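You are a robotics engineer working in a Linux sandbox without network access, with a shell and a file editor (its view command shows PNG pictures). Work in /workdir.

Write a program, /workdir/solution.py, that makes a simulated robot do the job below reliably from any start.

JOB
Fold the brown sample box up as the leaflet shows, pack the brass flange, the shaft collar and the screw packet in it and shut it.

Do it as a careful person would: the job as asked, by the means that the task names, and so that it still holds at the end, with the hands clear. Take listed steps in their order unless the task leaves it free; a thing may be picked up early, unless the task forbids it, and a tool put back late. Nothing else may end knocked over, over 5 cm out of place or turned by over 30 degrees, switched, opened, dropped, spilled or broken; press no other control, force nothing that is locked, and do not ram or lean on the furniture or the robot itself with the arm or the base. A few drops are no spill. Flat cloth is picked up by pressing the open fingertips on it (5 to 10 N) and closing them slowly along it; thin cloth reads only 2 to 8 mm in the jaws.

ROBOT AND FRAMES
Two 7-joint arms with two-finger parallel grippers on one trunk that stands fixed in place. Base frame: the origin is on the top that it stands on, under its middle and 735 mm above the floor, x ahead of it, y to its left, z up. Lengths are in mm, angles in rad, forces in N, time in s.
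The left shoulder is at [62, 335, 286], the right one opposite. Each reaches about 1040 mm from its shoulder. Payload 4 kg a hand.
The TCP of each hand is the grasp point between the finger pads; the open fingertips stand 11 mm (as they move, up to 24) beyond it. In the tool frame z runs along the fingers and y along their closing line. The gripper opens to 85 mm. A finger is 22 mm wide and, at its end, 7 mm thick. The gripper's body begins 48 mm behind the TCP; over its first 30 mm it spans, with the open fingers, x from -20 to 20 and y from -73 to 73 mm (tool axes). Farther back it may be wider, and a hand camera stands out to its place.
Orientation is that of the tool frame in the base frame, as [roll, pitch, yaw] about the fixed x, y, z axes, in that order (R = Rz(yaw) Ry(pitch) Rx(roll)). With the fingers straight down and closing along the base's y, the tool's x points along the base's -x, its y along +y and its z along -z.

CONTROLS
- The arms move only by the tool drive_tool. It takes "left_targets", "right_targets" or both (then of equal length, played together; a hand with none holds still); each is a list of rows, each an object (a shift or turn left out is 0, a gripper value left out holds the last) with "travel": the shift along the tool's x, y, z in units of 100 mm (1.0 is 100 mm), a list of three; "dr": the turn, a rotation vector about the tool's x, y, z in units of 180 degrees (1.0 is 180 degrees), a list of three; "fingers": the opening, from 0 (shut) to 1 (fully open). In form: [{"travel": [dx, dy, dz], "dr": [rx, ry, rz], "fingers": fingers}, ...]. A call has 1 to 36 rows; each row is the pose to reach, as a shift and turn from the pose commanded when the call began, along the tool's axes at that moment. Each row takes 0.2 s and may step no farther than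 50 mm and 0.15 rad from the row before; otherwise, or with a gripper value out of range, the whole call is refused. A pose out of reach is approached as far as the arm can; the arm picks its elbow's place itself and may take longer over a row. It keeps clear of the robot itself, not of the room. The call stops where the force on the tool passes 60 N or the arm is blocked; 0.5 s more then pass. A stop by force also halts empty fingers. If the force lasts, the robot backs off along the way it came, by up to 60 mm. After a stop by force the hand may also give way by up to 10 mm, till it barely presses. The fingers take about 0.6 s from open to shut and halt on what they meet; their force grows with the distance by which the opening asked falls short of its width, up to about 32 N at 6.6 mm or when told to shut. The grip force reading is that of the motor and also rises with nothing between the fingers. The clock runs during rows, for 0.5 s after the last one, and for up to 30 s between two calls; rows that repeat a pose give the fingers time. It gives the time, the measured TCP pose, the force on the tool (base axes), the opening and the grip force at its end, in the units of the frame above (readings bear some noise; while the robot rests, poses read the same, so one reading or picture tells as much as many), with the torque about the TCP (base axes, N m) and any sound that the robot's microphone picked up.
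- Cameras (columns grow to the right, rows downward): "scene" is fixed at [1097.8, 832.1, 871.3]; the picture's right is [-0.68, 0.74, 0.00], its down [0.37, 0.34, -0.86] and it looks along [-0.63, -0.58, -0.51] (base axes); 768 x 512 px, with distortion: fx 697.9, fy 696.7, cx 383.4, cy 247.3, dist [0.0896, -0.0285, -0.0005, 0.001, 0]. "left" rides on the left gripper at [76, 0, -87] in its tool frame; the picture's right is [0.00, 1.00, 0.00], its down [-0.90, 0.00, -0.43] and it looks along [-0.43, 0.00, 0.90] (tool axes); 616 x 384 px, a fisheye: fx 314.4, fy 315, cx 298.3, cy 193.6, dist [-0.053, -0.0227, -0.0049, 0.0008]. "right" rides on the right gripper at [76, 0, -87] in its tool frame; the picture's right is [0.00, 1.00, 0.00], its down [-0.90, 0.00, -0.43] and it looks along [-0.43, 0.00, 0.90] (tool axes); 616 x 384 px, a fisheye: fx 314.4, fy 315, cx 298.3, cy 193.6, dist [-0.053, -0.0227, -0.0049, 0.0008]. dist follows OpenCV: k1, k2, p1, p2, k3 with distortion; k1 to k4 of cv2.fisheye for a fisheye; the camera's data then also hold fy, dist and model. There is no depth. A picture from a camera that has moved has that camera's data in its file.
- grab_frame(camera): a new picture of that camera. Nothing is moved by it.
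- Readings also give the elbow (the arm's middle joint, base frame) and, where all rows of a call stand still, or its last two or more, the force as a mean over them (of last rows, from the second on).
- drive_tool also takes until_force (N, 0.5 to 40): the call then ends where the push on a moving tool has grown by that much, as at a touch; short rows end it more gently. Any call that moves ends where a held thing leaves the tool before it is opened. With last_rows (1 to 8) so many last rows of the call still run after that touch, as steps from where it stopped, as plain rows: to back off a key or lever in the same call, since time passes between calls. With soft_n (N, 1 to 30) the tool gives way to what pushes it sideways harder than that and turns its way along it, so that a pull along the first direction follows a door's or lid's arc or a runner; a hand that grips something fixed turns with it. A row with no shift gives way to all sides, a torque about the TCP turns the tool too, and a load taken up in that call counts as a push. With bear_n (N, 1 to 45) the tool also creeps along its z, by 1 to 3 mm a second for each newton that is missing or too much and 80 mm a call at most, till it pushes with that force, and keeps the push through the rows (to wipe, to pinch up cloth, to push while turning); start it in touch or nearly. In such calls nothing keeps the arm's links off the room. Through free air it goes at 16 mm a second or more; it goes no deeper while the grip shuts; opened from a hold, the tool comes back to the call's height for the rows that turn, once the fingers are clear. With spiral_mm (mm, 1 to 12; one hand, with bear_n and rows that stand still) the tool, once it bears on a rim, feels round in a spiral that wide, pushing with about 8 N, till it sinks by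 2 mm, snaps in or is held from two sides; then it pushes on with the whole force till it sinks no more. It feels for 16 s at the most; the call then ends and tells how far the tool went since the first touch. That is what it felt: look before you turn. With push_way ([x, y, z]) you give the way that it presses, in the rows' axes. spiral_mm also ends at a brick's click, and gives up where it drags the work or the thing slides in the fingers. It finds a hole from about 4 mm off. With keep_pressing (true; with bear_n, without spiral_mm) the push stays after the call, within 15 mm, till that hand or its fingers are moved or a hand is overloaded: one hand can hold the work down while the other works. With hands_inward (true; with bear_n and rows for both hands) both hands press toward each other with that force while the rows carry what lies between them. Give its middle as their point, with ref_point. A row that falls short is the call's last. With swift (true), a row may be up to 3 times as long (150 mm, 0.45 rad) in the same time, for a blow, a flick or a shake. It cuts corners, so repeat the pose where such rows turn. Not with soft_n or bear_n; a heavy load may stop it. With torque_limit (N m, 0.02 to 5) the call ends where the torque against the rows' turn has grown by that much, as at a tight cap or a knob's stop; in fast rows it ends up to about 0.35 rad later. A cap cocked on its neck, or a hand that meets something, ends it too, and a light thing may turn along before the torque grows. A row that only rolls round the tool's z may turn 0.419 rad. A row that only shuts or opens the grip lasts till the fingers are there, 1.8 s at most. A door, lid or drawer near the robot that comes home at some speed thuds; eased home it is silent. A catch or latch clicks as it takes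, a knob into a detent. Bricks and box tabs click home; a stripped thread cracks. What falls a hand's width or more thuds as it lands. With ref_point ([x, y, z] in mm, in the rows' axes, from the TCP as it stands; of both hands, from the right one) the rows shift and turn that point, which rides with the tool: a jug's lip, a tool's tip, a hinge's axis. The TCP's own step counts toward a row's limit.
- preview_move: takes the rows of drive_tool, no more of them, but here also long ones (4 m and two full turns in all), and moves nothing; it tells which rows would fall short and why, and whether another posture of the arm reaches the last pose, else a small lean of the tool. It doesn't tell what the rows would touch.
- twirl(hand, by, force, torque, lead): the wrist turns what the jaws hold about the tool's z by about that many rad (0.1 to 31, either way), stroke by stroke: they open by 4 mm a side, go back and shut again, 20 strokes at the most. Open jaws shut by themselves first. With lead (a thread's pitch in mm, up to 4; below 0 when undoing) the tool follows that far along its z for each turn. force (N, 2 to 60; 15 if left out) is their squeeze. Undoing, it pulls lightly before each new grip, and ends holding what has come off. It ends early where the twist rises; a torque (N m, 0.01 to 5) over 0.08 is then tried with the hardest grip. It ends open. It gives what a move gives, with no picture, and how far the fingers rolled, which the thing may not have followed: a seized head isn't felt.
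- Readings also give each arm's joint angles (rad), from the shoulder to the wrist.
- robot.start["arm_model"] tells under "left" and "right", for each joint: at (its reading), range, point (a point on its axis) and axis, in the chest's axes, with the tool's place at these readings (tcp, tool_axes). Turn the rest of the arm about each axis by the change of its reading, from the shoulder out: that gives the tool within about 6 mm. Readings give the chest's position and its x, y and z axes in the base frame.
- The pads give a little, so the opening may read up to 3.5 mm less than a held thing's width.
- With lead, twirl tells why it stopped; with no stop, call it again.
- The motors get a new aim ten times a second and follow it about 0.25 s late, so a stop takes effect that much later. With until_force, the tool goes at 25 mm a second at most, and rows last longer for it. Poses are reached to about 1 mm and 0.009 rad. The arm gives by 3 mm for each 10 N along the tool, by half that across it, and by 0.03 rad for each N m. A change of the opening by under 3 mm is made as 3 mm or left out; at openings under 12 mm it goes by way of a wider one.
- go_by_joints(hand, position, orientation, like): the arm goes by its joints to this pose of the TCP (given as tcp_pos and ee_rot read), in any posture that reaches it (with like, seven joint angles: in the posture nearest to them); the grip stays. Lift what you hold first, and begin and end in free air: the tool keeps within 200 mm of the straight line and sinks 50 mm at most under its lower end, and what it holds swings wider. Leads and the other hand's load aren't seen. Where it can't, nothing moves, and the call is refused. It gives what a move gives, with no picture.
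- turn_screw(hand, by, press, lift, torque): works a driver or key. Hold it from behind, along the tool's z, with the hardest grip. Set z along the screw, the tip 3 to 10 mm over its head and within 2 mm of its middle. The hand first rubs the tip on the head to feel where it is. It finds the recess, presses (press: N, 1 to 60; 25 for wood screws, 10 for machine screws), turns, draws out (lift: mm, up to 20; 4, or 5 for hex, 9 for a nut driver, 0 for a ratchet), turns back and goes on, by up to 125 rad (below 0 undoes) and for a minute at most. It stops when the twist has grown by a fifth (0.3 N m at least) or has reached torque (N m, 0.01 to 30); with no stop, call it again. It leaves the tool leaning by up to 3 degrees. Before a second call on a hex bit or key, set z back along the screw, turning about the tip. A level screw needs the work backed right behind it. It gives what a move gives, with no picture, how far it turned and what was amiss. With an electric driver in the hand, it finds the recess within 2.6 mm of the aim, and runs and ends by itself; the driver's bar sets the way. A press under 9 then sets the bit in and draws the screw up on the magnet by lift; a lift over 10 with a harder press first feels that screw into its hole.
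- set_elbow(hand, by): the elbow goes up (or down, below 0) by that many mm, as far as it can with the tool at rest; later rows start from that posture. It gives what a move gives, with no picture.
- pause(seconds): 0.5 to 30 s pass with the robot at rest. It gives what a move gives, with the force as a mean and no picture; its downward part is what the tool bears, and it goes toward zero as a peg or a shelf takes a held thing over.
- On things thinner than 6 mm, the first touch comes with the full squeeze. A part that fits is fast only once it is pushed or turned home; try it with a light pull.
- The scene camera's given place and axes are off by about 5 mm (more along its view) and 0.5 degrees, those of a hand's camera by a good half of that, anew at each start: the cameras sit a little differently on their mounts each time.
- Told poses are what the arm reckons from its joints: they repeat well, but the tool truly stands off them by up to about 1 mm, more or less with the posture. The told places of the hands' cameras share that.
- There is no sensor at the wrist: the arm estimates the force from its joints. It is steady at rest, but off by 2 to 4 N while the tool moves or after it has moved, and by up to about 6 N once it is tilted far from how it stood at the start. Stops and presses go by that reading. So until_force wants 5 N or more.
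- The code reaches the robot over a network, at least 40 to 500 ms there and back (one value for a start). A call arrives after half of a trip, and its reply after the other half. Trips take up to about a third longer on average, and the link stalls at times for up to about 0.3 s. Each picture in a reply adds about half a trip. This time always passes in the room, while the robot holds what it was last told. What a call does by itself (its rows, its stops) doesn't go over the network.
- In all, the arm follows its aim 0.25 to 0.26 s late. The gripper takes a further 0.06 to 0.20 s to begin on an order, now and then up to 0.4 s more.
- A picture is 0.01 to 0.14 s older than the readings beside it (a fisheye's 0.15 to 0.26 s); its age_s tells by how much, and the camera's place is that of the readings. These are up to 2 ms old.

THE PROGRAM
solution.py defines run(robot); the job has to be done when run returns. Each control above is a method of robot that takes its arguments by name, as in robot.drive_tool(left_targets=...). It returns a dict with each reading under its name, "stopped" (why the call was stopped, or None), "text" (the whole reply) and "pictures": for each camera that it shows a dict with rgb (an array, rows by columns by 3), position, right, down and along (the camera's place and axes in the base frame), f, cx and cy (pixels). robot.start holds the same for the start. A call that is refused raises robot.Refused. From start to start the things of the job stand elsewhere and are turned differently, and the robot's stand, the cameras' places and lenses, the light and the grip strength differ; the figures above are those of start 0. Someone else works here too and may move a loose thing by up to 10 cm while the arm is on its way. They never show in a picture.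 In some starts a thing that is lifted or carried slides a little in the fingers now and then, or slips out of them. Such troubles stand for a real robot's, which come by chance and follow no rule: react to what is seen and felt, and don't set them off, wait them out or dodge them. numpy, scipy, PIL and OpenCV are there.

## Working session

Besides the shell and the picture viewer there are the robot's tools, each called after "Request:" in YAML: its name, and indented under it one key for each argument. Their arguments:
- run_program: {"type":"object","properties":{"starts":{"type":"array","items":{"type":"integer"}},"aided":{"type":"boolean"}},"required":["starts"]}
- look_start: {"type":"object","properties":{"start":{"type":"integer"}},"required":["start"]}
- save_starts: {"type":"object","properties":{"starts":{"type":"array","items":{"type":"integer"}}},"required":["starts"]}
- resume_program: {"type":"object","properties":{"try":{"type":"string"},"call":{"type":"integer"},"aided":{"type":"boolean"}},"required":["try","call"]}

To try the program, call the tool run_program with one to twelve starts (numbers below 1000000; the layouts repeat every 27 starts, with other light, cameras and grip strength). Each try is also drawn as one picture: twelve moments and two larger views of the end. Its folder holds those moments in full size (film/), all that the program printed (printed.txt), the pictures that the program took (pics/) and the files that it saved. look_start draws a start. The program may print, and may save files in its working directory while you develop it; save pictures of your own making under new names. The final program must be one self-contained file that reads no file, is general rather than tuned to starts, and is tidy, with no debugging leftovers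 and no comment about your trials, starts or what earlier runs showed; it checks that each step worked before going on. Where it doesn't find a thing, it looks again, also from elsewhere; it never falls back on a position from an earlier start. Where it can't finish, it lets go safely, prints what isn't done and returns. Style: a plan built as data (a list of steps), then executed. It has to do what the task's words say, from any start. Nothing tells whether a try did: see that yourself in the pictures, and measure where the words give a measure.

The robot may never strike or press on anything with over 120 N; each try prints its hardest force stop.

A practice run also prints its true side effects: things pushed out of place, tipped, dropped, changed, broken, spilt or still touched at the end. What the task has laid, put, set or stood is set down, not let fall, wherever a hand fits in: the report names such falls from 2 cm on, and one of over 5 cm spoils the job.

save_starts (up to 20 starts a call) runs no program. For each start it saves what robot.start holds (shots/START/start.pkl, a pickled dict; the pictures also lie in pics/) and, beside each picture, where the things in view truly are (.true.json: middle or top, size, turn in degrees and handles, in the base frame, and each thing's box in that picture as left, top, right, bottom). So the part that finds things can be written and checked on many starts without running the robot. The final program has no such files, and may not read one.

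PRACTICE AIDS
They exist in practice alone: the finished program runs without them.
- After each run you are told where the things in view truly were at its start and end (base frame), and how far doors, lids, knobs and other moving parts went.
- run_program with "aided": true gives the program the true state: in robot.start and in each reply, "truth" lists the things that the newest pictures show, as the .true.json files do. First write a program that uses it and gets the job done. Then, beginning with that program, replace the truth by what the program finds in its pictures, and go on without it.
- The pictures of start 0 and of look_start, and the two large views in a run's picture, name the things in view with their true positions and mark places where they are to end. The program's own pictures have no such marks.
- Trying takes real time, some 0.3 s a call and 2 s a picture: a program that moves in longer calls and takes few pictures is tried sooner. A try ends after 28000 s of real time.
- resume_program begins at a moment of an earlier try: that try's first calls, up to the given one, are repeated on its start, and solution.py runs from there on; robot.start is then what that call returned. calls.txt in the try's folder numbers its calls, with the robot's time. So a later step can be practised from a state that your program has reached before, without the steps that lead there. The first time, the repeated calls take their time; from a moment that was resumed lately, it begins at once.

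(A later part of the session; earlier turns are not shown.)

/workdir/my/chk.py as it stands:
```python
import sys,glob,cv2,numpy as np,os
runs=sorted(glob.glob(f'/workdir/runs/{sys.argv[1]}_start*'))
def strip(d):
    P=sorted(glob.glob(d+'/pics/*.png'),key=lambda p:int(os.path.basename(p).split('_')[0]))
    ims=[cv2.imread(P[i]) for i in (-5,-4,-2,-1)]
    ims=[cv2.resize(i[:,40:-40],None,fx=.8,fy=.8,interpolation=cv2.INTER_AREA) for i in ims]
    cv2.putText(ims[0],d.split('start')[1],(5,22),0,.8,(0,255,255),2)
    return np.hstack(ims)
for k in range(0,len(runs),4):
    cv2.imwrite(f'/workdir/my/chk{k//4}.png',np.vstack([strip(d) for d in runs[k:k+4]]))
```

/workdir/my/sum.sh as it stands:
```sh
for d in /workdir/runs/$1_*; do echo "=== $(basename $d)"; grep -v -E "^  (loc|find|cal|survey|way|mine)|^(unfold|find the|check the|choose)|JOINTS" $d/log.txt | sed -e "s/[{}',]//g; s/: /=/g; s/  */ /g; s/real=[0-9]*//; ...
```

Request:
run_program:
  starts: [187,188,189,191,193,196]

```text
start 187: the program ran to its end; ended at 1043 s after 503 calls; force stops 0; side effects: none; picture: runs/111_start187/film.png
truly, at the start (base frame, mm): brown sample box middle [196.0, -46.0, 2.0], turned 87.0 degrees; brass flange middle [157.0, 131.0, 9.0], turned -106.0 degrees; brown sample box inside top [194.0, -46.0, 3.0], turned 87.0 degrees; shaft collar middle [162.0, -300.0, 9.0], turned 31.0 degrees; screw packet middle [180.0, 217.0, 9.0], turned -47.0 degrees; brown sample box right front ear middle [288.0, 48.0, 2.0], turned to -0.0 degrees (shut 90.0, open 0.0); brown sample box inner wall middle [331.0, -54.0, 2.0], turned to -0.0 degrees (shut 90.0, open 0.0); brown sample box wall top middle [306.0, -52.0, 2.0], turned to -0.0 degrees (shut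 90.0, open 0.0); brown sample box left front ear middle [277.0, -150.0, 2.0], turned to -0.0 degrees (shut 90.0, open 0.0); brown sample box front wall middle [280.0, -51.0, 2.0], turned to -0.0 degrees (shut 90.0, open 0.0); brown sample box right side middle [202.0, 53.0, 2.0], turned to 0.0 degrees (shut 90.0, open 0.0); brown sample box left side middle [190.0, -145.0, 2.0], turned to -0.0 degrees (shut 90.0, open 0.0); brown sample box right back ear middle [118.0, 58.0, 2.0], turned to 0.0 degrees (shut 90.0, open 0.0)
truly, at the end (base frame, mm): folded blue t-shirt middle [118.0, 764.0, 29.0], turned 91.0 degrees
truly, parts that move: brown sample box right front ear turns from 90 (shut) to 0 (open) degrees: -0 at the start, -53 to 168.4 on the way, 89.6 at the end; brown sample box inner wall turns from 90 (shut) to 0 (open) degrees: -0 at the start, -0.3 to 127.8 on the way, 86.7 at the end; brown sample box wall top turns from 90 (shut) to 0 (open) degrees: -0 at the start, -0.3 to 95.8 on the way, 92.4 at the end; brown sample box left front ear turns from 90 (shut) to 0 (open) degrees: -0 at the start, -58.6 to 164.8 on the way, 89.6 at the end; brown sample box front wall turns from 90 (shut) to 0 (open) degrees: -0 at the start, -0 to 90.7 on the way, 89.4 at the end; brown sample box right side turns from 90 (shut) to 0 (open) degrees: 0 at the start, 0 to 152.8 on the way, 91.2 at the end; brown sample box left side turns from 90 (shut) to 0 (open) degrees: -0 at the start, -0 to 154.4 on the way, 90.3 at the end; brown sample box right back ear turns from 90 (shut) to 0 (open) degrees: 0 at the start, -52.9 to 166.8 on the way, 89.4 at the end
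The box is folded, packed and shut.

start 188: the program ran to its end; ended at 1258 s after 487 calls; force stops 0; side effects: none; picture: runs/111_start188/film.png
truly, at the start (base frame, mm): brown sample box middle [168.0, -1.0, 2.0], turned -108.0 degrees; brass flange middle [12.0, 110.0, 9.0], turned 101.0 degrees; brown sample box inside top [169.0, -1.0, 3.0], turned -108.0 degrees; shaft collar middle [89.0, 166.0, 9.0], turned 82.0 degrees; screw packet middle [134.0, -212.0, 9.0], turned 90.0 degrees; brown sample box lid flap middle [393.0, -75.0, 2.0], turned to 0.0 degrees (shut 90.0, open 0.0); brown sample box right lid wing middle [297.0, -137.0, 2.0], turned to 0.0 degrees (shut 90.0, open 0.0); brown sample box lid middle [323.0, -52.0, 2.0], turned to -0.0 degrees (shut 90.0, open 0.0); leaflet middle [403.0, -424.0, 133.0], turned -94.0 degrees; brown sample box left lid wing middle [353.0, 31.0, 2.0], turned to 0.0 degrees (shut 90.0, open 0.0); brown sample box left back ear middle [278.0, 67.0, 2.0], turned to 0.0 degrees (shut 90.0, open 0.0); brown sample box right back ear middle [216.0, -121.0, 2.0], turned to 0.0 degrees (shut 90.0, open 0.0); brown sample box back wall middle [248.0, -27.0, 2.0], turned to -0.0 degrees (shut 90.0, open 0.0); brown sample box left side middle [199.0, 93.0, 2.0], turned to -0.0 degrees (shut 90.0, open 0.0); brown sample box right side middle [137.0, -95.0, 2.0], turned to -0.0 degrees (shut 90.0, open 0.0)
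truly, at the end (base frame, mm): brown sample box middle [250.0, -37.0, 2.0], turned 120.0 degrees; brown sample box inside top [248.0, -37.0, 3.0], turned 120.0 degrees; leaflet middle [403.0, -424.0, 133.0], turned -94.0 degrees
truly, parts that move: brown sample box lid flap turns from 90 (shut) to 0 (open) degrees: 0 at the start, 0 to 137.8 on the way, 87.2 at the end; brown sample box right lid wing turns from 90 (shut) to 0 (open) degrees: 0 at the start, 0 to 164.7 on the way, 91.6 at the end; brown sample box lid turns from 90 (shut) to 0 (open) degrees: -0 at the start, -0.8 to 92.3 on the way, 92.3 at the end; brown sample box left lid wing turns from 90 (shut) to 0 (open) degrees: 0 at the start, 0 to 169.8 on the way, 94.2 at the end; brown sample box left back ear turns from 90 (shut) to 0 (open) degrees: 0 at the start, -55.5 to 165.3 on the way, 87.9 at the end; brown sample box right back ear turns from 90 (shut) to 0 (open) degrees: 0 at the start, -27.9 to 166.3 on the way, 89.4 at the end; brown sample box back wall turns from 90 (shut) to 0 (open) degrees: -0 at the start, -1.5 to 91.1 on the way, 87.1 at the end; brown sample box left side turns from 90 (shut) to 0 (open) degrees: -0 at the start, -0 to 153.5 on the way, 91.5 at the end
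The box is folded, packed and shut.

start 189: the program ran to its end; ended at 1089 s after 524 calls; force stops 0; side effects: none; picture: runs/111_start189/film.png
truly, at the start (base frame, mm): brown sample box middle [169.0, -12.0, 2.0], turned 122.0 degrees; brass flange middle [93.0, -225.0, 9.0], turned 13.0 degrees; brown sample box inside top [168.0, -13.0, 3.0], turned 122.0 degrees; shaft collar middle [222.0, -222.0, 9.0], turned 97.0 degrees; screw packet middle [59.0, 241.0, 9.0], turned -3.0 degrees; brown sample box left front ear middle [295.0, -51.0, 2.0], turned to -0.0 degrees (shut 90.0, open 0.0); brown sample box inner wall middle [284.0, 59.0, 2.0], turned to -0.0 degrees (shut 90.0, open 0.0); brown sample box wall top middle [263.0, 46.0, 2.0], turned to -0.0 degrees (shut 90.0, open 0.0); brown sample box front wall middle [241.0, 32.0, 2.0], turned to -0.0 degrees (shut 90.0, open 0.0); brown sample box left side middle [222.0, -97.0, 2.0], turned to -0.0 degrees (shut 90.0, open 0.0); brown sample box right front ear middle [191.0, 118.0, 2.0], turned to -0.0 degrees (shut 90.0, open 0.0); brown sample box left back ear middle [150.0, -141.0, 2.0], turned to 0.0 degrees (shut 90.0, open 0.0); brown sample box right side middle [117.0, 72.0, 2.0], turned to -0.0 degrees (shut 90.0, open 0.0); brown sample box back wall middle [98.0, -57.0, 2.0], turned to -0.0 degrees (shut 90.0, open 0.0)
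truly, at the end (base frame, mm): folded blue t-shirt middle [118.0, 764.0, 29.0], turned 91.0 degrees
truly, parts that move: brown sample box left front ear turns from 90 (shut) to 0 (open) degrees: -0 at the start, -62.6 to 165.6 on the way, 89.6 at the end; brown sample box inner wall turns from 90 (shut) to 0 (open) degrees: -0 at the start, -0 to 129.1 on the way, 86.8 at the end; brown sample box wall top turns from 90 (shut) to 0 (open) degrees: -0 at the start, -0.4 to 95.8 on the way, 92.3 at the end; brown sample box front wall turns from 90 (shut) to 0 (open) degrees: -0 at the start, -0 to 90.7 on the way, 89.4 at the end; brown sample box left side turns from 90 (shut) to 0 (open) degrees: -0 at the start, -0 to 155.7 on the way, 90.7 at the end; brown sample box right front ear turns from 90 (shut) to 0 (open) degrees: -0 at the start, -52.1 to 164.9 on the way, 89.6 at the end; brown sample box left back ear turns from 90 (shut) to 0 (open) degrees: 0 at the start, -62.5 to 166.5 on the way, 89.4 at the end; brown sample box right side turns from 90 (shut) to 0 (open) degrees: -0 at the start, -0 to 152.5 on the way, 90.3 at the end
The box is folded, packed and shut.

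start 191: the program ran to its end; ended at 1072 s after 494 calls; force stops 0; side effects: none; picture: runs/111_start191/film.png
truly, at the start (base frame, mm): brown sample box middle [140.0, 100.0, 2.0], turned -108.0 degrees; brass flange middle [140.0, 266.0, 9.0], turned -169.0 degrees; brown sample box inside top [141.0, 99.0, 3.0], turned -108.0 degrees; shaft collar middle [258.0, 243.0, 9.0], turned 76.0 degrees; screw packet middle [27.0, -156.0, 9.0], turned 79.0 degrees; brown sample box lid flap middle [366.0, 26.0, 2.0], turned to 0.0 degrees (shut 90.0, open 0.0); brown sample box lid middle [295.0, 49.0, 2.0], turned to -0.0 degrees (shut 90.0, open 0.0); brown sample box right lid wing middle [270.0, -36.0, 2.0], turned to 0.0 degrees (shut 90.0, open 0.0); brown sample box left lid wing middle [325.0, 133.0, 2.0], turned to 0.0 degrees (shut 90.0, open 0.0); brown sample box back wall middle [220.0, 74.0, 2.0], turned to -0.0 degrees (shut 90.0, open 0.0); brown sample box right back ear middle [189.0, -20.0, 2.0], turned to 0.0 degrees (shut 90.0, open 0.0); brown sample box left back ear middle [250.0, 168.0, 2.0], turned to 0.0 degrees (shut 90.0, open 0.0); brown sample box right side middle [109.0, 6.0, 2.0], turned to -0.0 degrees (shut 90.0, open 0.0); brown sample box left side middle [170.0, 194.0, 2.0], turned to -0.0 degrees (shut 90.0, open 0.0); leaflet middle [364.0, -336.0, 133.0], turned -98.0 degrees; brown sample box front wall middle [60.0, 126.0, 2.0], turned to -0.0 degrees (shut 90.0, open 0.0)
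truly, at the end (base frame, mm): leaflet middle [364.0, -336.0, 133.0], turned -98.0 degrees
truly, parts that move: brown sample box lid flap turns from 90 (shut) to 0 (open) degrees: 0 at the start, 0 to 135.8 on the way, 87.7 at the end; brown sample box lid turns from 90 (shut) to 0 (open) degrees: -0 at the start, -0.4 to 91.6 on the way, 91.6 at the end; brown sample box right lid wing turns from 90 (shut) to 0 (open) degrees: 0 at the start, 0 to 167.5 on the way, 91.9 at the end; brown sample box left lid wing turns from 90 (shut) to 0 (open) degrees: 0 at the start, 0 to 166.7 on the way, 91.3 at the end; brown sample box back wall turns from 90 (shut) to 0 (open) degrees: -0 at the start, -0.3 to 90.6 on the way, 87.1 at the end; brown sample box right back ear turns from 90 (shut) to 0 (open) degrees: 0 at the start, -55.4 to 165.8 on the way, 89.5 at the end; brown sample box left back ear turns from 90 (shut) to 0 (open) degrees: 0 at the start, -57.4 to 166.1 on the way, 89.4 at the end; brown sample box right side turns from 90 (shut) to 0 (open) degrees: -0 at the start, -0 to 153.5 on the way, 91.2 at the end
The box is folded, packed and shut.

start 193: the program ran to its end; ended at 1079 s after 495 calls; force stops 0; side effects: none; picture: runs/111_start193/film.png
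truly, at the start (base frame, mm): brown sample box middle [178.0, 102.0, 2.0], turned 110.0 degrees; brass flange middle [58.0, -161.0, 9.0], turned -27.0 degrees; brown sample box inside top [177.0, 102.0, 3.0], turned 110.0 degrees; shaft collar middle [216.0, -102.0, 9.0], turned 99.0 degrees; screw packet middle [224.0, 360.0, 9.0], turned 56.0 degrees; brown sample box left front ear middle [294.0, 40.0, 2.0], turned to -0.0 degrees (shut 90.0, open 0.0); brown sample box inner wall middle [306.0, 150.0, 2.0], turned to 0.0 degrees (shut 90.0, open 0.0); brown sample box wall top middle [282.0, 141.0, 2.0], turned to -0.0 degrees (shut 90.0, open 0.0); brown sample box left side middle [213.0, 9.0, 2.0], turned to -0.0 degrees (shut 90.0, open 0.0); brown sample box front wall middle [257.0, 132.0, 2.0], turned to -0.0 degrees (shut 90.0, open 0.0); brown sample box left back ear middle [134.0, -19.0, 2.0], turned to 0.0 degrees (shut 90.0, open 0.0); brown sample box right front ear middle [225.0, 225.0, 2.0], turned to -0.0 degrees (shut 90.0, open 0.0)
truly, at the end (base frame, mm): 
truly, parts that move: brown sample box left front ear turns from 90 (shut) to 0 (open) degrees: -0 at the start, -51.8 to 165.2 on the way, 89.6 at the end; brown sample box inner wall turns from 90 (shut) to 0 (open) degrees: 0 at the start, -2.7 to 109.5 on the way, 86.2 at the end; brown sample box wall top turns from 90 (shut) to 0 (open) degrees: -0 at the start, -0 to 95.8 on the way, 92.8 at the end; brown sample box left side turns from 90 (shut) to 0 (open) degrees: -0 at the start, -0 to 152.4 on the way, 90.2 at the end; brown sample box front wall turns from 90 (shut) to 0 (open) degrees: -0 at the start, -0.2 to 90.6 on the way, 89.4 at the end; brown sample box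 left back ear turns from 90 (shut) to 0 (open) degrees: 0 at the start, -51.8 to 165.5 on the way, 89.4 at the end; brown sample box right front ear turns from 90 (shut) to 0 (open) degrees: -0 at the start, -57.2 to 165.9 on the way, 89.6 at the end; brown sample box left lid wing turns from 90 (shut) to 0 (open) degrees: 0 at the start, 0 to 165.8 on the way, 90.6 at the end
Trying to pack the shaft collar: the shaft collar is not rightly in the fingers.
The box is folded, packed and shut.

start 196: the program ran to its end; ended at 1254 s after 556 calls; force stops 0; side effects: none; picture: runs/111_start196/film.png
truly, at the start (base frame, mm): brown sample box middle [147.0, 6.0, 2.0], turned 65.0 degrees; brass flange middle [101.0, -209.0, 9.0], turned 139.0 degrees; brown sample box inside top [145.0, 7.0, 3.0], turned 65.0 degrees; shaft collar middle [205.0, -166.0, 9.0], turned 90.0 degrees; screw packet middle [182.0, 304.0, 9.0], turned -94.0 degrees; brown sample box right front ear middle [268.0, 59.0, 2.0], turned to -0.0 degrees (shut 90.0, open 0.0); brown sample box inner wall middle [269.0, -52.0, 2.0], turned to -0.0 degrees (shut 90.0, open 0.0); brown sample box right side middle [189.0, 96.0, 2.0], turned to -0.0 degrees (shut 90.0, open 0.0); brown sample box wall top middle [246.0, -41.0, 2.0], turned to -0.0 degrees (shut 90.0, open 0.0); brown sample box front wall middle [223.0, -30.0, 2.0], turned to -0.0 degrees (shut 90.0, open 0.0); brown sample box left front ear middle [183.0, -120.0, 2.0], turned to -0.0 degrees (shut 90.0, open 0.0); brown sample box right back ear middle [113.0, 132.0, 2.0], turned to 0.0 degrees (shut 90.0, open 0.0)
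truly, at the end (base frame, mm): 
truly, parts that move: brown sample box right front ear turns from 90 (shut) to 0 (open) degrees: -0 at the start, -60.6 to 166.6 on the way, 89.6 at the end; brown sample box inner wall turns from 90 (shut) to 0 (open) degrees: -0 at the start, -1.6 to 109.5 on the way, 86.2 at the end; brown sample box right side turns from 90 (shut) to 0 (open) degrees: -0 at the start, -0 to 155 on the way, 91.3 at the end; brown sample box wall top turns from 90 (shut) to 0 (open) degrees: -0 at the start, -0 to 95.8 on the way, 92.9 at the end; brown sample box front wall turns from 90 (shut) to 0 (open) degrees: -0 at the start, -0.1 to 90.6 on the way, 89.4 at the end; brown sample box left front ear turns from 90 (shut) to 0 (open) degrees: -0 at the start, -65.8 to 166 on the way, 89.6 at the end; brown sample box right back ear turns from 90 (shut) to 0 (open) degrees: 0 at the start, -60.5 to 167.1 on the way, 89.4 at the end; brown sample box left side turns from 90 (shut) to 0 (open) degrees: -0 at the start, -0 to 156.7 on the way, 90.2 at the end
Trying to pack the brass flange: the brass flange is not rightly in the fingers.
The box is folded, packed and shut.
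```

```bash
cd /workdir && python my/chk.py 111; for s in 187 188 189 191 193 196; do echo "=== $s"; sed -n '/^fold the back wall/,$p' runs/111_start$s/log.txt | grep -v -E "JOINTS|mine sync|true|elbows|  find|  way|fmax 0|  grip" | sed -e "s/[{}',]//g; s/: /=/g; s/  */ /g; s/real=[0-9]*//; s/[rl]s=.*iw=[0-9]* //; s/err //; s/array//" | awk '/ loc /{ if ($0 ~ /moved ([5-9]|[1-9][0-9])\./) print; next} / there /{next} /^(fold|set|bring|pack|shut|take)/{next} {print}' | cut -c1-120 ; done
```

```text
=== 187
 slide 252 left -76 n=10 -> [ 100. -120. -100.]
 loc 284 v67 [ 99.8 -120.8 -100. ] moved 35.6 242/1/0.23 237/1/0.25
 mine f=35 bw=0 fmax 39
 mine f=35 bw=0 rlw=94 fmax 39
 mine f=35 bw=0 rlw=94 llw=109 fmax 39
 mine f=35 bw=0 rlw=91 llw=108 lf=69 fmax 41
 slide 344 right -76 n=6 -> [180. -20. -90.]
 loc 378 v90 [171.9 -22.1 -89.3] moved 45.2 283/2/0.32 265/2/0.31
 mine f=0 bw=42 rlw=93 llw=106 lf=73 fmax 12
 transfer 378 flange left lean 10 w 28 [250.2 438.8 30. ] -> [188.4 19.1 -89.3]
 transfer 401 collar right lean 10 w 40 [ 249.7 -440.3 330. ] -> [190.4 -63.3 90.2]
 transfer 424 packet right lean 0 w 55 [179. 217. 45.] -> [148.8 -21.6 0.3]
 slide 447 right -76 n=3 -> [ 180. -60. -100.]
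 mine f=0 bw=87 rlw=93 llw=105 lf=86 l=93 fmax 31
=== 188
 loc 291 v66 [279.2 98.8 169.4] moved 35.8 299/0/0.20 301/0/0.20
 mine f=34 bw=0 fmax 40
 mine f=35 bw=0 rlw=93 fmax 39
 mine f=35 bw=0 rlw=91 llw=97 fmax 40
 slide 335 right -76 n=8 -> [240. -40. 120.]
 mine f=37 bw=0 rlw=92 llw=95 lf=74 fmax 39
 loc 387 v89 [249.6 -36.4 121. ] moved 47.8 272/0/0.30 273/0/0.30
 mine f=0 bw=43 rlw=92 llw=96 lf=74 fmax 11
 transfer 387 flange left lean 0 w 28 [308. 439.5 75. ] -> [256.2 -80.3 121. ]
 transfer 410 collar left lean 0 w 40 [327.6 338.3 0. ] -> [212.4 -9.3 300.5]
 transfer 433 packet left lean 0 w 55 [ 230. -259. 180.] -> [268.9 -24.8 211. ]
 mine f=0 bw=86 rlw=92 llw=96 lf=86 l=93 fmax 30
=== 189
 slide 257 left -76 n=10 -> [ 100. -120. -100.]
 loc 291 v69 [ 103.3 -121.9 -99.4] moved 35.1 279/2/0.23 305/2/0.23
 mine f=34 bw=0 fmax 38
 mine f=35 bw=0 rlw=114 fmax 40
 mine f=35 bw=0 rlw=115 llw=89 fmax 38
 mine f=35 bw=0 rlw=115 llw=93 lf=73 fmax 41
 slide 353 right -76 n=6 -> [180. -20. -90.]
 loc 383 v92 [173.7 -20.1 -89.1] moved 41.6 285/2/0.35 283/2/0.36
 mine f=0 bw=40 rlw=114 llw=92 lf=73 fmax 8
 transfer 383 flange left lean 10 w 28 [252.2 219.2 330. ] -> [190. 21.2 -89.1]
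 transfer 406 collar right lean 10 w 40 [ 251.6 -480.3 315. ] -> [192.1 -60.4 90.8]
 transfer 430 packet left lean 40 w 55 [ 57. 242. 270.] -> [210. 240. 300.]
 transfer 446 packet left lean 20 w 55 [211.2 239. 298.8] -> [150.2 -19. 0.8]
 slide 468 right -76 n=3 -> [ 180. -60. -100.]
 mine f=0 bw=86 rlw=113 llw=90 lf=86 l=93 fmax 32
=== 191
 slide 251 right -76 n=11 -> [200. 80. -70.]
 loc 296 v69 [199.8 80.1 -70.4] moved 34.9 286/4/0.20 289/3/0.20
 mine f=34 bw=0 fmax 39
 mine f=34 bw=0 rlw=92 fmax 38
 mine f=36 bw=0 rlw=93 llw=108 fmax 40
 slide 336 right -76 n=14 -> [240. 40. 60.]
 mine f=36 bw=0 rlw=93 llw=108 lf=70 fmax 37
 loc 391 v92 [249.4 35. 59.9] moved 45.9 270/0/0.30 302/0/0.30
 mine f=0 bw=42 rlw=93 llw=107 lf=70 fmax 12
 transfer 391 flange left lean 0 w 28 [289. 457.3 0. ] -> [214.1 8.1 59.9]
 transfer 414 collar left lean 0 w 40 [350.1 380. 15. ] -> [255.2 78.9 239.6]
 transfer 442 packet left lean 0 w 55 [ 30.8 -162. 348.7] -> [269.8 23.3 149.7]
 mine f=0 bw=87 rlw=93 llw=107 lf=86 l=93 fmax 31
=== 193
 slide 243 right -76 n=9 -> [ 280. -100. 10.]
 loc 277 v66 [280.3 -99.7 10.3] moved 34.8 237/20/0.22 263/1/0.22
 mine f=34 bw=0 fmax 39
 mine f=34 bw=0 rlw=93 fmax 39
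 mine f=35 bw=0 rlw=94 llw=91 fmax 39
 slide 318 right -76 n=8 -> [240. 40. 60.]
 mine f=35 bw=0 rlw=95 llw=90 lf=70 fmax 39
 loc 376 v91 [247.1 35.1 59.7] moved 44.1 320/1/0.28 317/1/0.28
 mine f=0 bw=43 rlw=95 llw=92 lf=70 fmax 9
 transfer 376 flange right lean 20 w 28 [ 64. -162. 75.] -> [211.7 8.2 59.7]
 transfer 399 collar right lean 0 w 40 [ 290. -460. 15.] -> [253.4 79.3 239.8]
 TROUBLE 405 the shaft collar is not rightly in the fingers
 transfer 420 collar right lean 10 w 40 [ 294. -372. 60.] -> [254.6 79.6 239.8]
 transfer 442 packet left lean 0 w 55 [291. 461.4 90. ] -> [268.2 22.7 150.1]
 mine f=0 bw=89 rlw=95 llw=92 lf=86 l=92 fmax 29
=== 196
 slide 297 left -76 n=10 -> [ 100. -120. -100.]
 loc 327 v73 [ 100.9 -119.6 -99.8] moved 34.4 266/2/0.23 290/0/0.23
 mine f=33 bw=0 fmax 37
 mine f=35 bw=0 rlw=96 fmax 41
 mine f=35 bw=0 rlw=96 llw=91 fmax 37
 mine f=35 bw=0 rlw=92 llw=94 lf=73 fmax 41
 slide 384 right -76 n=6 -> [180. -20. -90.]
 loc 413 v96 [172.1 -19.8 -89. ] moved 43.6 276/3/0.29 276/3/0.28
 mine f=0 bw=41 rlw=92 llw=94 lf=75 fmax 6
 transfer 413 flange left lean 10 w 28 [250.8 237.8 330. ] -> [188.3 21.5 -89. ]
 TROUBLE 418 the brass flange is not rightly in the fingers
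 transfer 429 flange left lean 30 w 28 [198.8 309.8 345. ] -> [189.3 22.4 -89.3]
 transfer 452 collar right lean 10 w 40 [ 250.6 -438.1 330. ] -> [190.9 -60.2 90.7]
 transfer 481 packet left lean 20 w 55 [209.6 501.3 59.7] -> [149.2 -20.3 0.6]
 slide 505 right -76 n=3 -> [ 180. -60. -100.]
 mine f=0 bw=87 rlw=91 llw=94 lf=86 l=93 fmax 32
```

View /workdir/my/chk0.png

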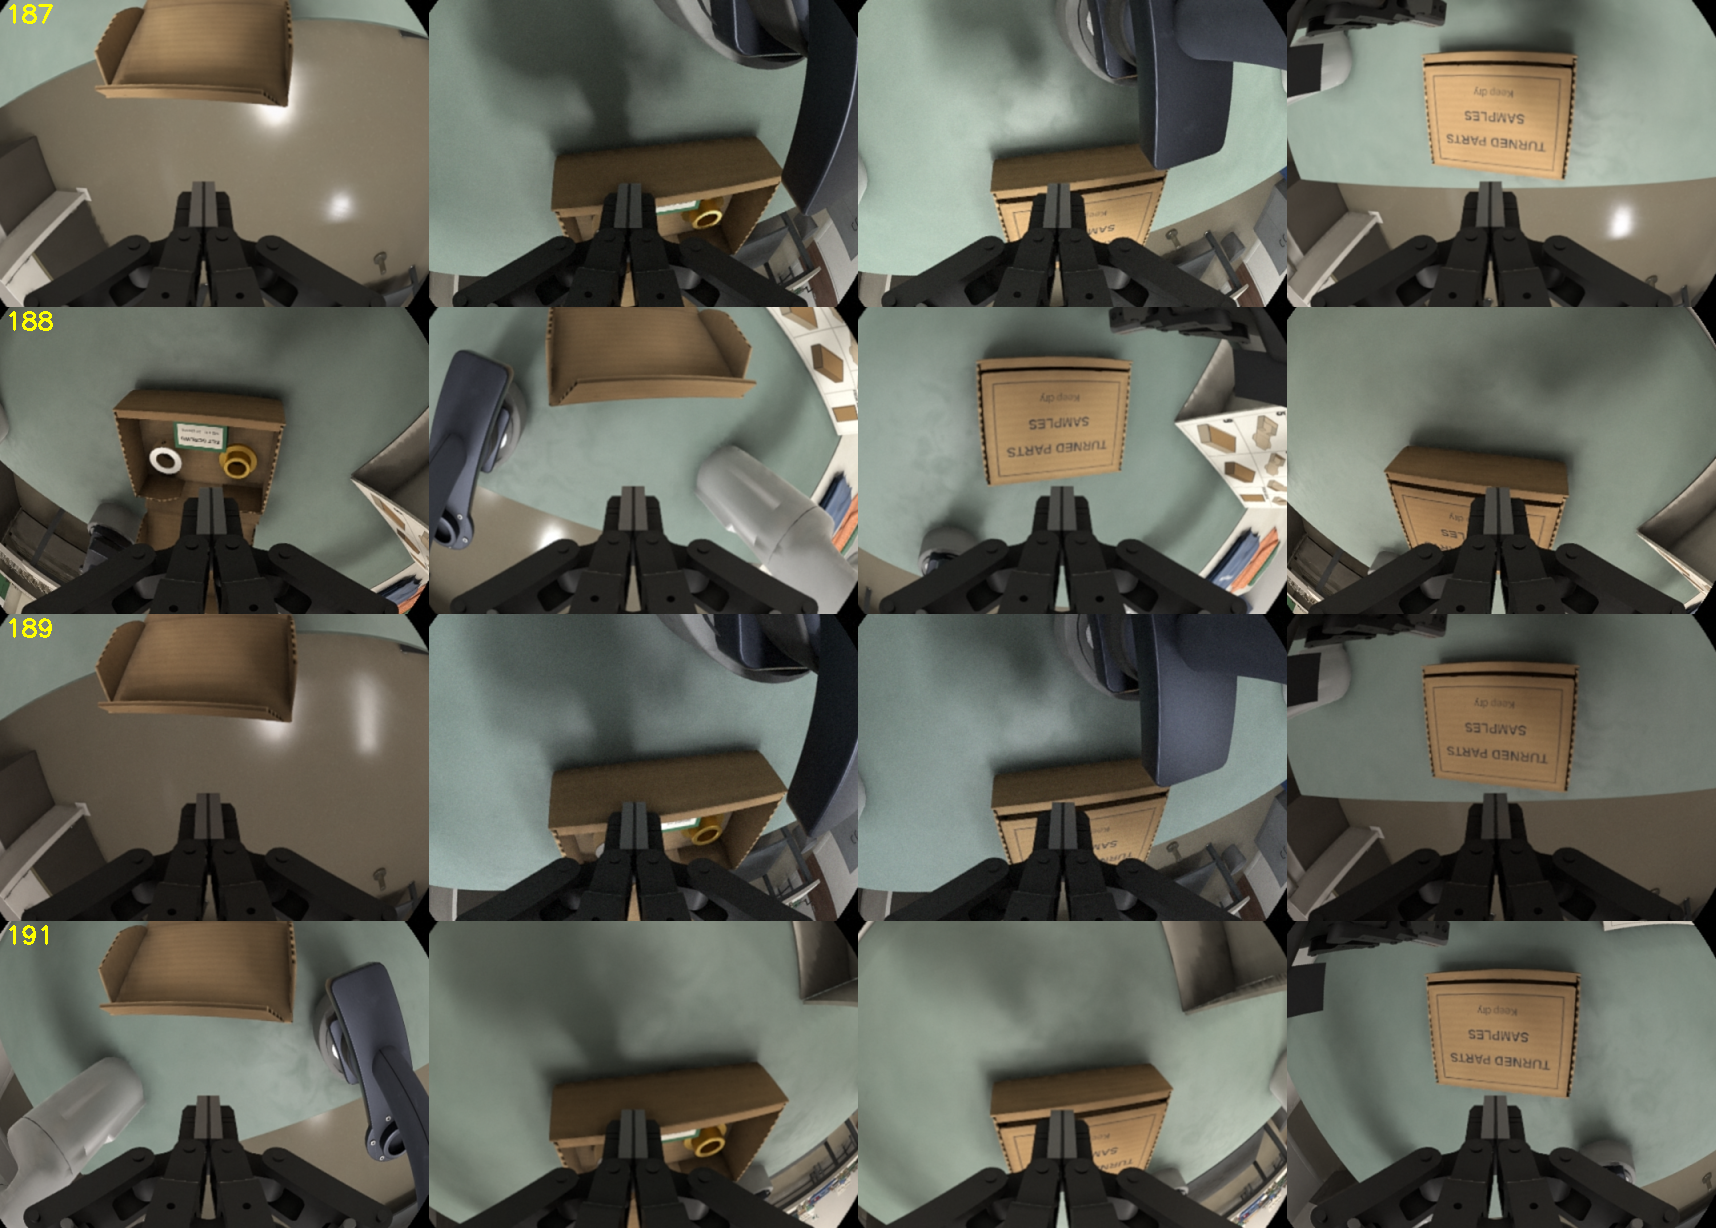

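Request:
run_program:
  starts: [195,198,199,201,202,204,205,207]

```text
start 195: the program ran to its end; ended at 1052 s after 450 calls; force stops 0; side effects: none; picture: runs/112_start195/film.png
truly, at the start (base frame, mm): brown sample box middle [181.0, 64.0, 2.0], turned 82.0 degrees; brass flange middle [194.0, -85.0, 9.0], turned -107.0 degrees; brown sample box inside top [179.0, 64.0, 3.0], turned 82.0 degrees; shaft collar middle [86.0, -210.0, 9.0], turned 151.0 degrees; screw packet middle [244.0, 263.0, 9.0], turned -117.0 degrees; brown sample box inner wall middle [315.0, 45.0, 2.0], turned to 0.0 degrees (shut 90.0, open 0.0); brown sample box left front ear middle [253.0, -46.0, 2.0], turned to -0.0 degrees (shut 90.0, open 0.0); brown sample box wall top middle [290.0, 49.0, 2.0], turned to -0.0 degrees (shut 90.0, open 0.0); brown sample box front wall middle [264.0, 52.0, 2.0], turned to -0.0 degrees (shut 90.0, open 0.0); brown sample box left side middle [167.0, -34.0, 2.0], turned to -0.0 degrees (shut 90.0, open 0.0); brown sample box right front ear middle [280.0, 150.0, 2.0], turned to -0.0 degrees (shut 90.0, open 0.0)
truly, at the end (base frame, mm): 
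truly, parts that move: brown sample box inner wall turns from 90 (shut) to 0 (open) degrees: 0 at the start, -2 to 110.9 on the way, 86.3 at the end; brown sample box left front ear turns from 90 (shut) to 0 (open) degrees: -0 at the start, -37.6 to 165.6 on the way, 89.6 at the end; brown sample box wall top turns from 90 (shut) to 0 (open) degrees: -0 at the start, -0 to 95.8 on the way, 92.7 at the end; brown sample box front wall turns from 90 (shut) to 0 (open) degrees: -0 at the start, -0.2 to 90.6 on the way, 89.4 at the end; brown sample box left side turns from 90 (shut) to 0 (open) degrees: -0 at the start, -0 to 148.7 on the way, 89.8 at the end; brown sample box right front ear turns from 90 (shut) to 0 (open) degrees: -0 at the start, -53.5 to 165.7 on the way, 89.6 at the end; brown sample box left back ear turns from 90 (shut) to 0 (open) degrees: 0 at the start, -37.5 to 165.8 on the way, 89.4 at the end; brown sample box right side turns from 90 (shut) to 0 (open) degrees: -0 at the start, -0 to 152.9 on the way, 91.1 at the end
The box is folded, packed and shut.

start 198: the program ran to its end; ended at 1119 s after 528 calls; force stops 0; side effects: none; picture: runs/112_start198/film.png
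truly, at the start (base frame, mm): brown sample box middle [155.0, 114.0, 2.0], turned 99.0 degrees; brass flange middle [104.0, -68.0, 9.0], turned -118.0 degrees; brown sample box inside top [154.0, 113.0, 3.0], turned 99.0 degrees; shaft collar middle [92.0, -152.0, 9.0], turned 25.0 degrees; screw packet middle [243.0, 309.0, 9.0], turned -20.0 degrees; brown sample box left front ear middle [257.0, 30.0, 2.0], turned to -0.0 degrees (shut 90.0, open 0.0); brown sample box inner wall middle [289.0, 136.0, 2.0], turned to -0.0 degrees (shut 90.0, open 0.0); brown sample box wall top middle [264.0, 132.0, 2.0], turned to -0.0 degrees (shut 90.0, open 0.0); brown sample box front wall middle [238.0, 128.0, 2.0], turned to -0.0 degrees (shut 90.0, open 0.0); brown sample box left side middle [172.0, 16.0, 2.0], turned to -0.0 degrees (shut 90.0, open 0.0); brown sample box right front ear middle [225.0, 226.0, 2.0], turned to -0.0 degrees (shut 90.0, open 0.0); brown sample box left back ear middle [89.0, 2.0, 2.0], turned to 0.0 degrees (shut 90.0, open 0.0); brown sample box right side middle [139.0, 212.0, 2.0], turned to -0.0 degrees (shut 90.0, open 0.0); brown sample box back wall middle [72.0, 100.0, 2.0], turned to -0.0 degrees (shut 90.0, open 0.0)
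truly, at the end (base frame, mm): brown sample box middle [158.0, 62.0, 2.0], turned -81.0 degrees; brown sample box inside top [160.0, 62.0, 3.0], turned -81.0 degrees
truly, parts that move: brown sample box left front ear turns from 90 (shut) to 0 (open) degrees: -0 at the start, -57.6 to 167.6 on the way, 89.6 at the end; brown sample box inner wall turns from 90 (shut) to 0 (open) degrees: -0 at the start, -0 to 134.8 on the way, 86.9 at the end; brown sample box wall top turns from 90 (shut) to 0 (open) degrees: -0 at the start, -0.2 to 95.8 on the way, 92.2 at the end; brown sample box front wall turns from 90 (shut) to 0 (open) degrees: -0 at the start, -0.2 to 90.7 on the way, 89.4 at the end; brown sample box left side turns from 90 (shut) to 0 (open) degrees: -0 at the start, -0 to 154.1 on the way, 90.3 at the end; brown sample box right front ear turns from 90 (shut) to 0 (open) degrees: -0 at the start, -66 to 168 on the way, 89.6 at the end; brown sample box left back ear turns from 90 (shut) to 0 (open) degrees: 0 at the start, -57.5 to 165.4 on the way, 86.3 at the end; brown sample box right side turns from 90 (shut) to 0 (open) degrees: -0 at the start, -0 to 156.7 on the way, 91.4 at the end
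Trying to fold the right side: the brass flange is not rightly in the fingers.
Trying to fold the right lid wing: the right lid wing stands at 85 degrees only.
The box is folded, packed and shut.

start 199: the program ran to its end; ended at 1229 s after 516 calls; force stops 0; side effects: none; picture: runs/112_start199/film.png
truly, at the start (base frame, mm): brown sample box middle [170.0, -23.0, 2.0], turned 117.0 degrees; brass flange middle [177.0, -236.0, 9.0], turned 18.0 degrees; brown sample box inside top [168.0, -23.0, 3.0], turned 117.0 degrees; shaft collar middle [44.0, -241.0, 9.0], turned 72.0 degrees; screw packet middle [155.0, 225.0, 9.0], turned 149.0 degrees; brown sample box left front ear middle [292.0, -71.0, 2.0], turned to -0.0 degrees (shut 90.0, open 0.0); brown sample box inner wall middle [291.0, 39.0, 2.0], turned to -0.0 degrees (shut 90.0, open 0.0); brown sample box wall top middle [268.0, 28.0, 2.0], turned to -0.0 degrees (shut 90.0, open 0.0); brown sample box front wall middle [245.0, 16.0, 2.0], turned to -0.0 degrees (shut 90.0, open 0.0); brown sample box left side middle [215.0, -111.0, 2.0], turned to -0.0 degrees (shut 90.0, open 0.0); brown sample box right front ear middle [202.0, 105.0, 2.0], turned to -0.0 degrees (shut 90.0, open 0.0); brown sample box right side middle [125.0, 66.0, 2.0], turned to -0.0 degrees (shut 90.0, open 0.0); brown sample box left back ear middle [140.0, -149.0, 2.0], turned to 0.0 degrees (shut 90.0, open 0.0); brown sample box back wall middle [95.0, -61.0, 2.0], turned to -0.0 degrees (shut 90.0, open 0.0); brown sample box right back ear middle [50.0, 27.0, 2.0], turned to 0.0 degrees (shut 90.0, open 0.0); brown sample box left lid wing middle [62.0, -177.0, 2.0], turned to 0.0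 degrees (shut 90.0, open 0.0)
truly, at the end (base frame, mm): brown sample box middle [179.0, 62.0, 2.0], turned -81.0 degrees; brown sample box inside top [181.0, 62.0, 3.0], turned -81.0 degrees; folded blue t-shirt middle [118.0, 764.0, 29.0], turned 91.0 degrees
truly, parts that move: brown sample box left front ear turns from 90 (shut) to 0 (open) degrees: -0 at the start, -53.2 to 165.6 on the way, 89.6 at the end; brown sample box inner wall turns from 90 (shut) to 0 (open) degrees: -0 at the start, -0.2 to 133 on the way, 87 at the end; brown sample box wall top turns from 90 (shut) to 0 (open) degrees: -0 at the start, -0.3 to 95.8 on the way, 92.1 at the end; brown sample box front wall turns from 90 (shut) to 0 (open) degrees: -0 at the start, -0.1 to 90.8 on the way, 89.4 at the end; brown sample box left side turns from 90 (shut) to 0 (open) degrees: -0 at the start, -0 to 152.8 on the way, 90.2 at the end; brown sample box right front ear turns from 90 (shut) to 0 (open) degrees: -0 at the start, -56.7 to 164.6 on the way, 89.6 at the end; brown sample box right side turns from 90 (shut) to 0 (open) degrees: -0 at the start, -0 to 153.9 on the way, 91 at the end; brown sample box left back ear turns from 90 (shut) to 0 (open) degrees: 0 at the start, -53.2 to 166.3 on the way, 87.6 at the end
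The box is folded, packed and shut.

start 201: the program ran to its end; ended at 1243 s after 521 calls; force stops 0; side effects: none; picture: runs/112_start201/film.png
truly, at the start (base frame, mm): brown sample box middle [57.0, -186.0, 2.0], turned -88.0 degrees; brass flange middle [186.0, -14.0, 9.0], turned 20.0 degrees; brown sample box inside top [58.0, -186.0, 3.0], turned -88.0 degrees; shaft collar middle [81.0, -37.0, 9.0], turned -78.0 degrees; screw packet middle [23.0, -464.0, 9.0], turned -78.0 degrees; leaflet middle [322.0, -548.0, 133.0], turned -77.0 degrees; brown sample box lid flap middle [294.0, -178.0, 2.0], turned to 0.0 degrees (shut 90.0, open 0.0); brown sample box left lid wing middle [219.0, -92.0, 2.0], turned to 0.0 degrees (shut 90.0, open 0.0); brown sample box lid middle [220.0, -180.0, 2.0], turned to -0.0 degrees (shut 90.0, open 0.0); brown sample box left back ear middle [137.0, -84.0, 2.0], turned to 0.0 degrees (shut 90.0, open 0.0); brown sample box right lid wing middle [226.0, -269.0, 2.0], turned to 0.0 degrees (shut 90.0, open 0.0); brown sample box back wall middle [141.0, -183.0, 2.0], turned to -0.0 degrees (shut 90.0, open 0.0); brown sample box left side middle [53.0, -87.0, 2.0], turned to -0.0 degrees (shut 90.0, open 0.0); brown sample box right back ear middle [144.0, -282.0, 2.0], turned to 0.0 degrees (shut 90.0, open 0.0)
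truly, at the end (base frame, mm): brown sample box inside top [246.0, -41.0, 3.0], turned 119.0 degrees; leaflet middle [322.0, -548.0, 133.0], turned -77.0 degrees
truly, parts that move: brown sample box lid flap turns from 90 (shut) to 0 (open) degrees: 0 at the start, 0 to 140 on the way, 87.9 at the end; brown sample box left lid wing turns from 90 (shut) to 0 (open) degrees: 0 at the start, 0 to 166.5 on the way, 91.8 at the end; brown sample box lid turns from 90 (shut) to 0 (open) degrees: -0 at the start, -1 to 91.3 on the way, 91.3 at the end; brown sample box left back ear turns from 90 (shut) to 0 (open) degrees: 0 at the start, -59 to 165.7 on the way, 86.8 at the end; brown sample box right lid wing turns from 90 (shut) to 0 (open) degrees: 0 at the start, 0 to 167 on the way, 92.1 at the end; brown sample box back wall turns from 90 (shut) to 0 (open) degrees: -0 at the start, -1.3 to 90.7 on the way, 87 at the end; brown sample box left side turns from 90 (shut) to 0 (open) degrees: -0 at the start, -0 to 154.6 on the way, 90.5 at the end; brown sample box right back ear turns from 90 (shut) to 0 (open) degrees: 0 at the start, -57.2 to 165.1 on the way, 89.4 at the end
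Trying to fold the right side: the right hand was stopped: stopped in row 19 (right hand): the held thing left the tool; the commanded pose is now the measured one.
The box is folded, packed and shut.

start 202: the program ran to its end; ended at 1061 s after 476 calls; force stops 0; side effects: none; picture: runs/112_start202/film.png
truly, at the start (base frame, mm): brown sample box middle [193.0, 44.0, 2.0], turned 75.0 degrees; brass flange middle [202.0, -171.0, 9.0], turned -125.0 degrees; brown sample box inside top [191.0, 44.0, 3.0], turned 75.0 degrees; shaft collar middle [33.0, -203.0, 9.0], turned 30.0 degrees; screw packet middle [211.0, 239.0, 9.0], turned 147.0 degrees; brown sample box right front ear middle [303.0, 116.0, 2.0], turned to -0.0 degrees (shut 90.0, open 0.0); brown sample box inner wall middle [324.0, 8.0, 2.0], turned to -0.0 degrees (shut 90.0, open 0.0); brown sample box wall top middle [299.0, 15.0, 2.0], turned to -0.0 degrees (shut 90.0, open 0.0); brown sample box front wall middle [274.0, 21.0, 2.0], turned to -0.0 degrees (shut 90.0, open 0.0); brown sample box right side middle [219.0, 139.0, 2.0], turned to -0.0 degrees (shut 90.0, open 0.0); brown sample box left front ear middle [250.0, -75.0, 2.0], turned to -0.0 degrees (shut 90.0, open 0.0); brown sample box right back ear middle [139.0, 161.0, 2.0], turned to 0.0 degrees (shut 90.0, open 0.0); brown sample box back wall middle [112.0, 66.0, 2.0], turned to -0.0 degrees (shut 90.0, open 0.0); brown sample box left side middle [167.0, -52.0, 2.0], turned to -0.0 degrees (shut 90.0, open 0.0)
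truly, at the end (base frame, mm): brown sample box inside top [245.0, -36.0, 3.0], turned 119.0 degrees; folded blue t-shirt middle [168.0, 814.0, 29.0], turned 91.0 degrees
truly, parts that move: brown sample box right front ear turns from 90 (shut) to 0 (open) degrees: -0 at the start, -52.7 to 166.2 on the way, 89.6 at the end; brown sample box inner wall turns from 90 (shut) to 0 (open) degrees: -0 at the start, -4.7 to 109.7 on the way, 86.2 at the end; brown sample box wall top turns from 90 (shut) to 0 (open) degrees: -0 at the start, -0 to 98.2 on the way, 92.9 at the end; brown sample box front wall turns from 90 (shut) to 0 (open) degrees: -0 at the start, -0 to 90.6 on the way, 89.4 at the end; brown sample box right side turns from 90 (shut) to 0 (open) degrees: -0 at the start, -0 to 152.7 on the way, 90.4 at the end; brown sample box left front ear turns from 90 (shut) to 0 (open) degrees: -0 at the start, -58.2 to 165.4 on the way, 89.6 at the end; brown sample box right back ear turns from 90 (shut) to 0 (open) degrees: 0 at the start, -52.7 to 166.8 on the way, 89.4 at the end; brown sample box back wall turns from 90 (shut) to 0 (open) degrees: -0 at the start, -1.4 to 91.1 on the way, 87.6 at the end
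The box is folded, packed and shut.

start 204: the program ran to its end; ended at 1111 s after 516 calls; force stops 0; side effects: none; picture: runs/112_start204/film.png
truly, at the start (base frame, mm): brown sample box middle [180.0, 85.0, 2.0], turned -64.0 degrees; brass flange middle [43.0, 232.0, 9.0], turned 139.0 degrees; brown sample box inside top [182.0, 86.0, 3.0], turned -64.0 degrees; shaft collar middle [143.0, 271.0, 9.0], turned -152.0 degrees; screw packet middle [43.0, -165.0, 9.0], turned 161.0 degrees; brown sample box right lid wing middle [368.0, 79.0, 2.0], turned to 0.0 degrees (shut 90.0, open 0.0); brown sample box right back ear middle [299.0, 33.0, 2.0], turned to 0.0 degrees (shut 90.0, open 0.0); brown sample box right side middle [224.0, -4.0, 2.0], turned to -0.0 degrees (shut 90.0, open 0.0); brown sample box lid middle [327.0, 157.0, 2.0], turned to -0.0 degrees (shut 90.0, open 0.0); brown sample box back wall middle [256.0, 122.0, 2.0], turned to -0.0 degrees (shut 90.0, open 0.0); brown sample box lid flap middle [393.0, 190.0, 2.0], turned to 0.0 degrees (shut 90.0, open 0.0); brown sample box right front ear middle [146.0, -42.0, 2.0], turned to -0.0 degrees (shut 90.0, open 0.0); brown sample box left lid wing middle [290.0, 238.0, 2.0], turned to 0.0 degrees (shut 90.0, open 0.0); leaflet middle [390.0, -322.0, 133.0], turned -89.0 degrees; brown sample box left back ear middle [212.0, 211.0, 2.0], turned to 0.0 degrees (shut 90.0, open 0.0); brown sample box front wall middle [105.0, 48.0, 2.0], turned to -0.0 degrees (shut 90.0, open 0.0)
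truly, at the end (base frame, mm): brown sample box middle [247.0, 37.0, 2.0], turned 61.0 degrees; leaflet middle [390.0, -322.0, 133.0], turned -89.0 degrees
truly, parts that move: brown sample box right lid wing turns from 90 (shut) to 0 (open) degrees: 0 at the start, 0 to 165.8 on the way, 90.3 at the end; brown sample box right back ear turns from 90 (shut) to 0 (open) degrees: 0 at the start, -56.3 to 166.6 on the way, 86.2 at the end; brown sample box right side turns from 90 (shut) to 0 (open) degrees: -0 at the start, -0 to 153.7 on the way, 90 at the end; brown sample box lid turns from 90 (shut) to 0 (open) degrees: -0 at the start, -0.2 to 91.9 on the way, 91.9 at the end; brown sample box back wall turns from 90 (shut) to 0 (open) degrees: -0 at the start, -0.4 to 90.6 on the way, 87.1 at the end; brown sample box lid flap turns from 90 (shut) to 0 (open) degrees: 0 at the start, 0 to 139 on the way, 87.5 at the end; brown sample box right front ear turns from 90 (shut) to 0 (open) degrees: -0 at the start, -56.3 to 165.6 on the way, 89.6 at the end; brown sample box left lid wing turns from 90 (shut) to 0 (open) degrees: 0 at the start, 0 to 166.1 on the way, 90.4 at the end
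The box is folded, packed and shut.

start 205: the program ran to its end; ended at 1250 s after 556 calls; force stops 0; side effects: none; picture: runs/112_start205/film.png
truly, at the start (base frame, mm): brown sample box middle [149.0, 122.0, 2.0], turned 91.0 degrees; brass flange middle [89.0, -27.0, 9.0], turned -172.0 degrees; brown sample box inside top [147.0, 122.0, 3.0], turned 91.0 degrees; shaft collar middle [17.0, -191.0, 9.0], turned -44.0 degrees; screw packet middle [171.0, 336.0, 9.0], turned 13.0 degrees; brown sample box left front ear middle [237.0, 24.0, 2.0], turned to -0.0 degrees (shut 90.0, open 0.0); brown sample box inner wall middle [284.0, 124.0, 2.0], turned to -0.0 degrees (shut 90.0, open 0.0); brown sample box wall top middle [259.0, 124.0, 2.0], turned to -0.0 degrees (shut 90.0, open 0.0); brown sample box front wall middle [233.0, 123.0, 2.0], turned to -0.0 degrees (shut 90.0, open 0.0); brown sample box left side middle [150.0, 23.0, 2.0], turned to -0.0 degrees (shut 90.0, open 0.0); brown sample box right front ear middle [234.0, 222.0, 2.0], turned to -0.0 degrees (shut 90.0, open 0.0); brown sample box left back ear middle [66.0, 22.0, 2.0], turned to 0.0 degrees (shut 90.0, open 0.0); brown sample box right side middle [147.0, 221.0, 2.0], turned to -0.0 degrees (shut 90.0, open 0.0)
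truly, at the end (base frame, mm): 
truly, parts that move: brown sample box left front ear turns from 90 (shut) to 0 (open) degrees: -0 at the start, -62.9 to 169.6 on the way, 89.6 at the end; brown sample box inner wall turns from 90 (shut) to 0 (open) degrees: -0 at the start, -0.6 to 129.9 on the way, 86.5 at the end; brown sample box wall top turns from 90 (shut) to 0 (open) degrees: -0 at the start, -0 to 95.8 on the way, 92.6 at the end; brown sample box front wall turns from 90 (shut) to 0 (open) degrees: -0 at the start, -0 to 90.7 on the way, 89.4 at the end; brown sample box left side turns from 90 (shut) to 0 (open) degrees: -0 at the start, -0 to 155.8 on the way, 90.3 at the end; brown sample box right front ear turns from 90 (shut) to 0 (open) degrees: -0 at the start, -56.3 to 167 on the way, 89.6 at the end; brown sample box left back ear turns from 90 (shut) to 0 (open) degrees: 0 at the start, -62.9 to 170.8 on the way, 89.6 at the end; brown sample box right side turns from 90 (shut) to 0 (open) degrees: -0 at the start, -0 to 153.7 on the way, 91.3 at the end
The box is folded, packed and shut.

start 207: the program ran to its end; ended at 1081 s after 507 calls; force stops 0; side effects: none; picture: runs/112_start207/film.png
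truly, at the start (base frame, mm): brown sample box middle [167.0, -32.0, 2.0], turned -94.0 degrees; brass flange middle [112.0, 118.0, 9.0], turned 113.0 degrees; brown sample box inside top [169.0, -32.0, 3.0], turned -94.0 degrees; shaft collar middle [292.0, 191.0, 9.0], turned -118.0 degrees; screw packet middle [99.0, -224.0, 9.0], turned -67.0 degrees; brown sample box left lid wing middle [339.0, 44.0, 2.0], turned to 0.0 degrees (shut 90.0, open 0.0); brown sample box right lid wing middle [326.0, -132.0, 2.0], turned to 0.0 degrees (shut 90.0, open 0.0); brown sample box lid flap middle [404.0, -49.0, 2.0], turned to 0.0 degrees (shut 90.0, open 0.0); leaflet middle [361.0, -432.0, 133.0], turned -82.0 degrees; brown sample box lid middle [330.0, -44.0, 2.0], turned to -0.0 degrees (shut 90.0, open 0.0); brown sample box left back ear middle [258.0, 60.0, 2.0], turned to 0.0 degrees (shut 90.0, open 0.0); brown sample box right back ear middle [243.0, -137.0, 2.0], turned to 0.0 degrees (shut 90.0, open 0.0); brown sample box back wall middle [251.0, -38.0, 2.0], turned to -0.0 degrees (shut 90.0, open 0.0); brown sample box right side middle [160.0, -131.0, 2.0], turned to -0.0 degrees (shut 90.0, open 0.0); brown sample box left side middle [174.0, 67.0, 2.0], turned to -0.0 degrees (shut 90.0, open 0.0)
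truly, at the end (base frame, mm): brown sample box inside top [246.0, -37.0, 3.0], turned 119.0 degrees; leaflet middle [361.0, -432.0, 133.0], turned -82.0 degrees
truly, parts that move: brown sample box left lid wing turns from 90 (shut) to 0 (open) degrees: 0 at the start, 0 to 168.8 on the way, 91.8 at the end; brown sample box right lid wing turns from 90 (shut) to 0 (open) degrees: 0 at the start, 0 to 166 on the way, 90.1 at the end; brown sample box lid flap turns from 90 (shut) to 0 (open) degrees: 0 at the start, 0 to 138.6 on the way, 87.9 at the end; brown sample box lid turns from 90 (shut) to 0 (open) degrees: -0 at the start, -0.8 to 91.4 on the way, 91.4 at the end; brown sample box left back ear turns from 90 (shut) to 0 (open) degrees: 0 at the start, -56.8 to 165.4 on the way, 89.5 at the end; brown sample box right back ear turns from 90 (shut) to 0 (open) degrees: 0 at the start, -28.5 to 165.1 on the way, 89.4 at the end; brown sample box back wall turns from 90 (shut) to 0 (open) degrees: -0 at the start, -1.6 to 91.3 on the way, 87.8 at the end; brown sample box right side turns from 90 (shut) to 0 (open) degrees: -0 at the start, -0 to 146.7 on the way, 89.8 at the end
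The box is folded, packed and shut.
```

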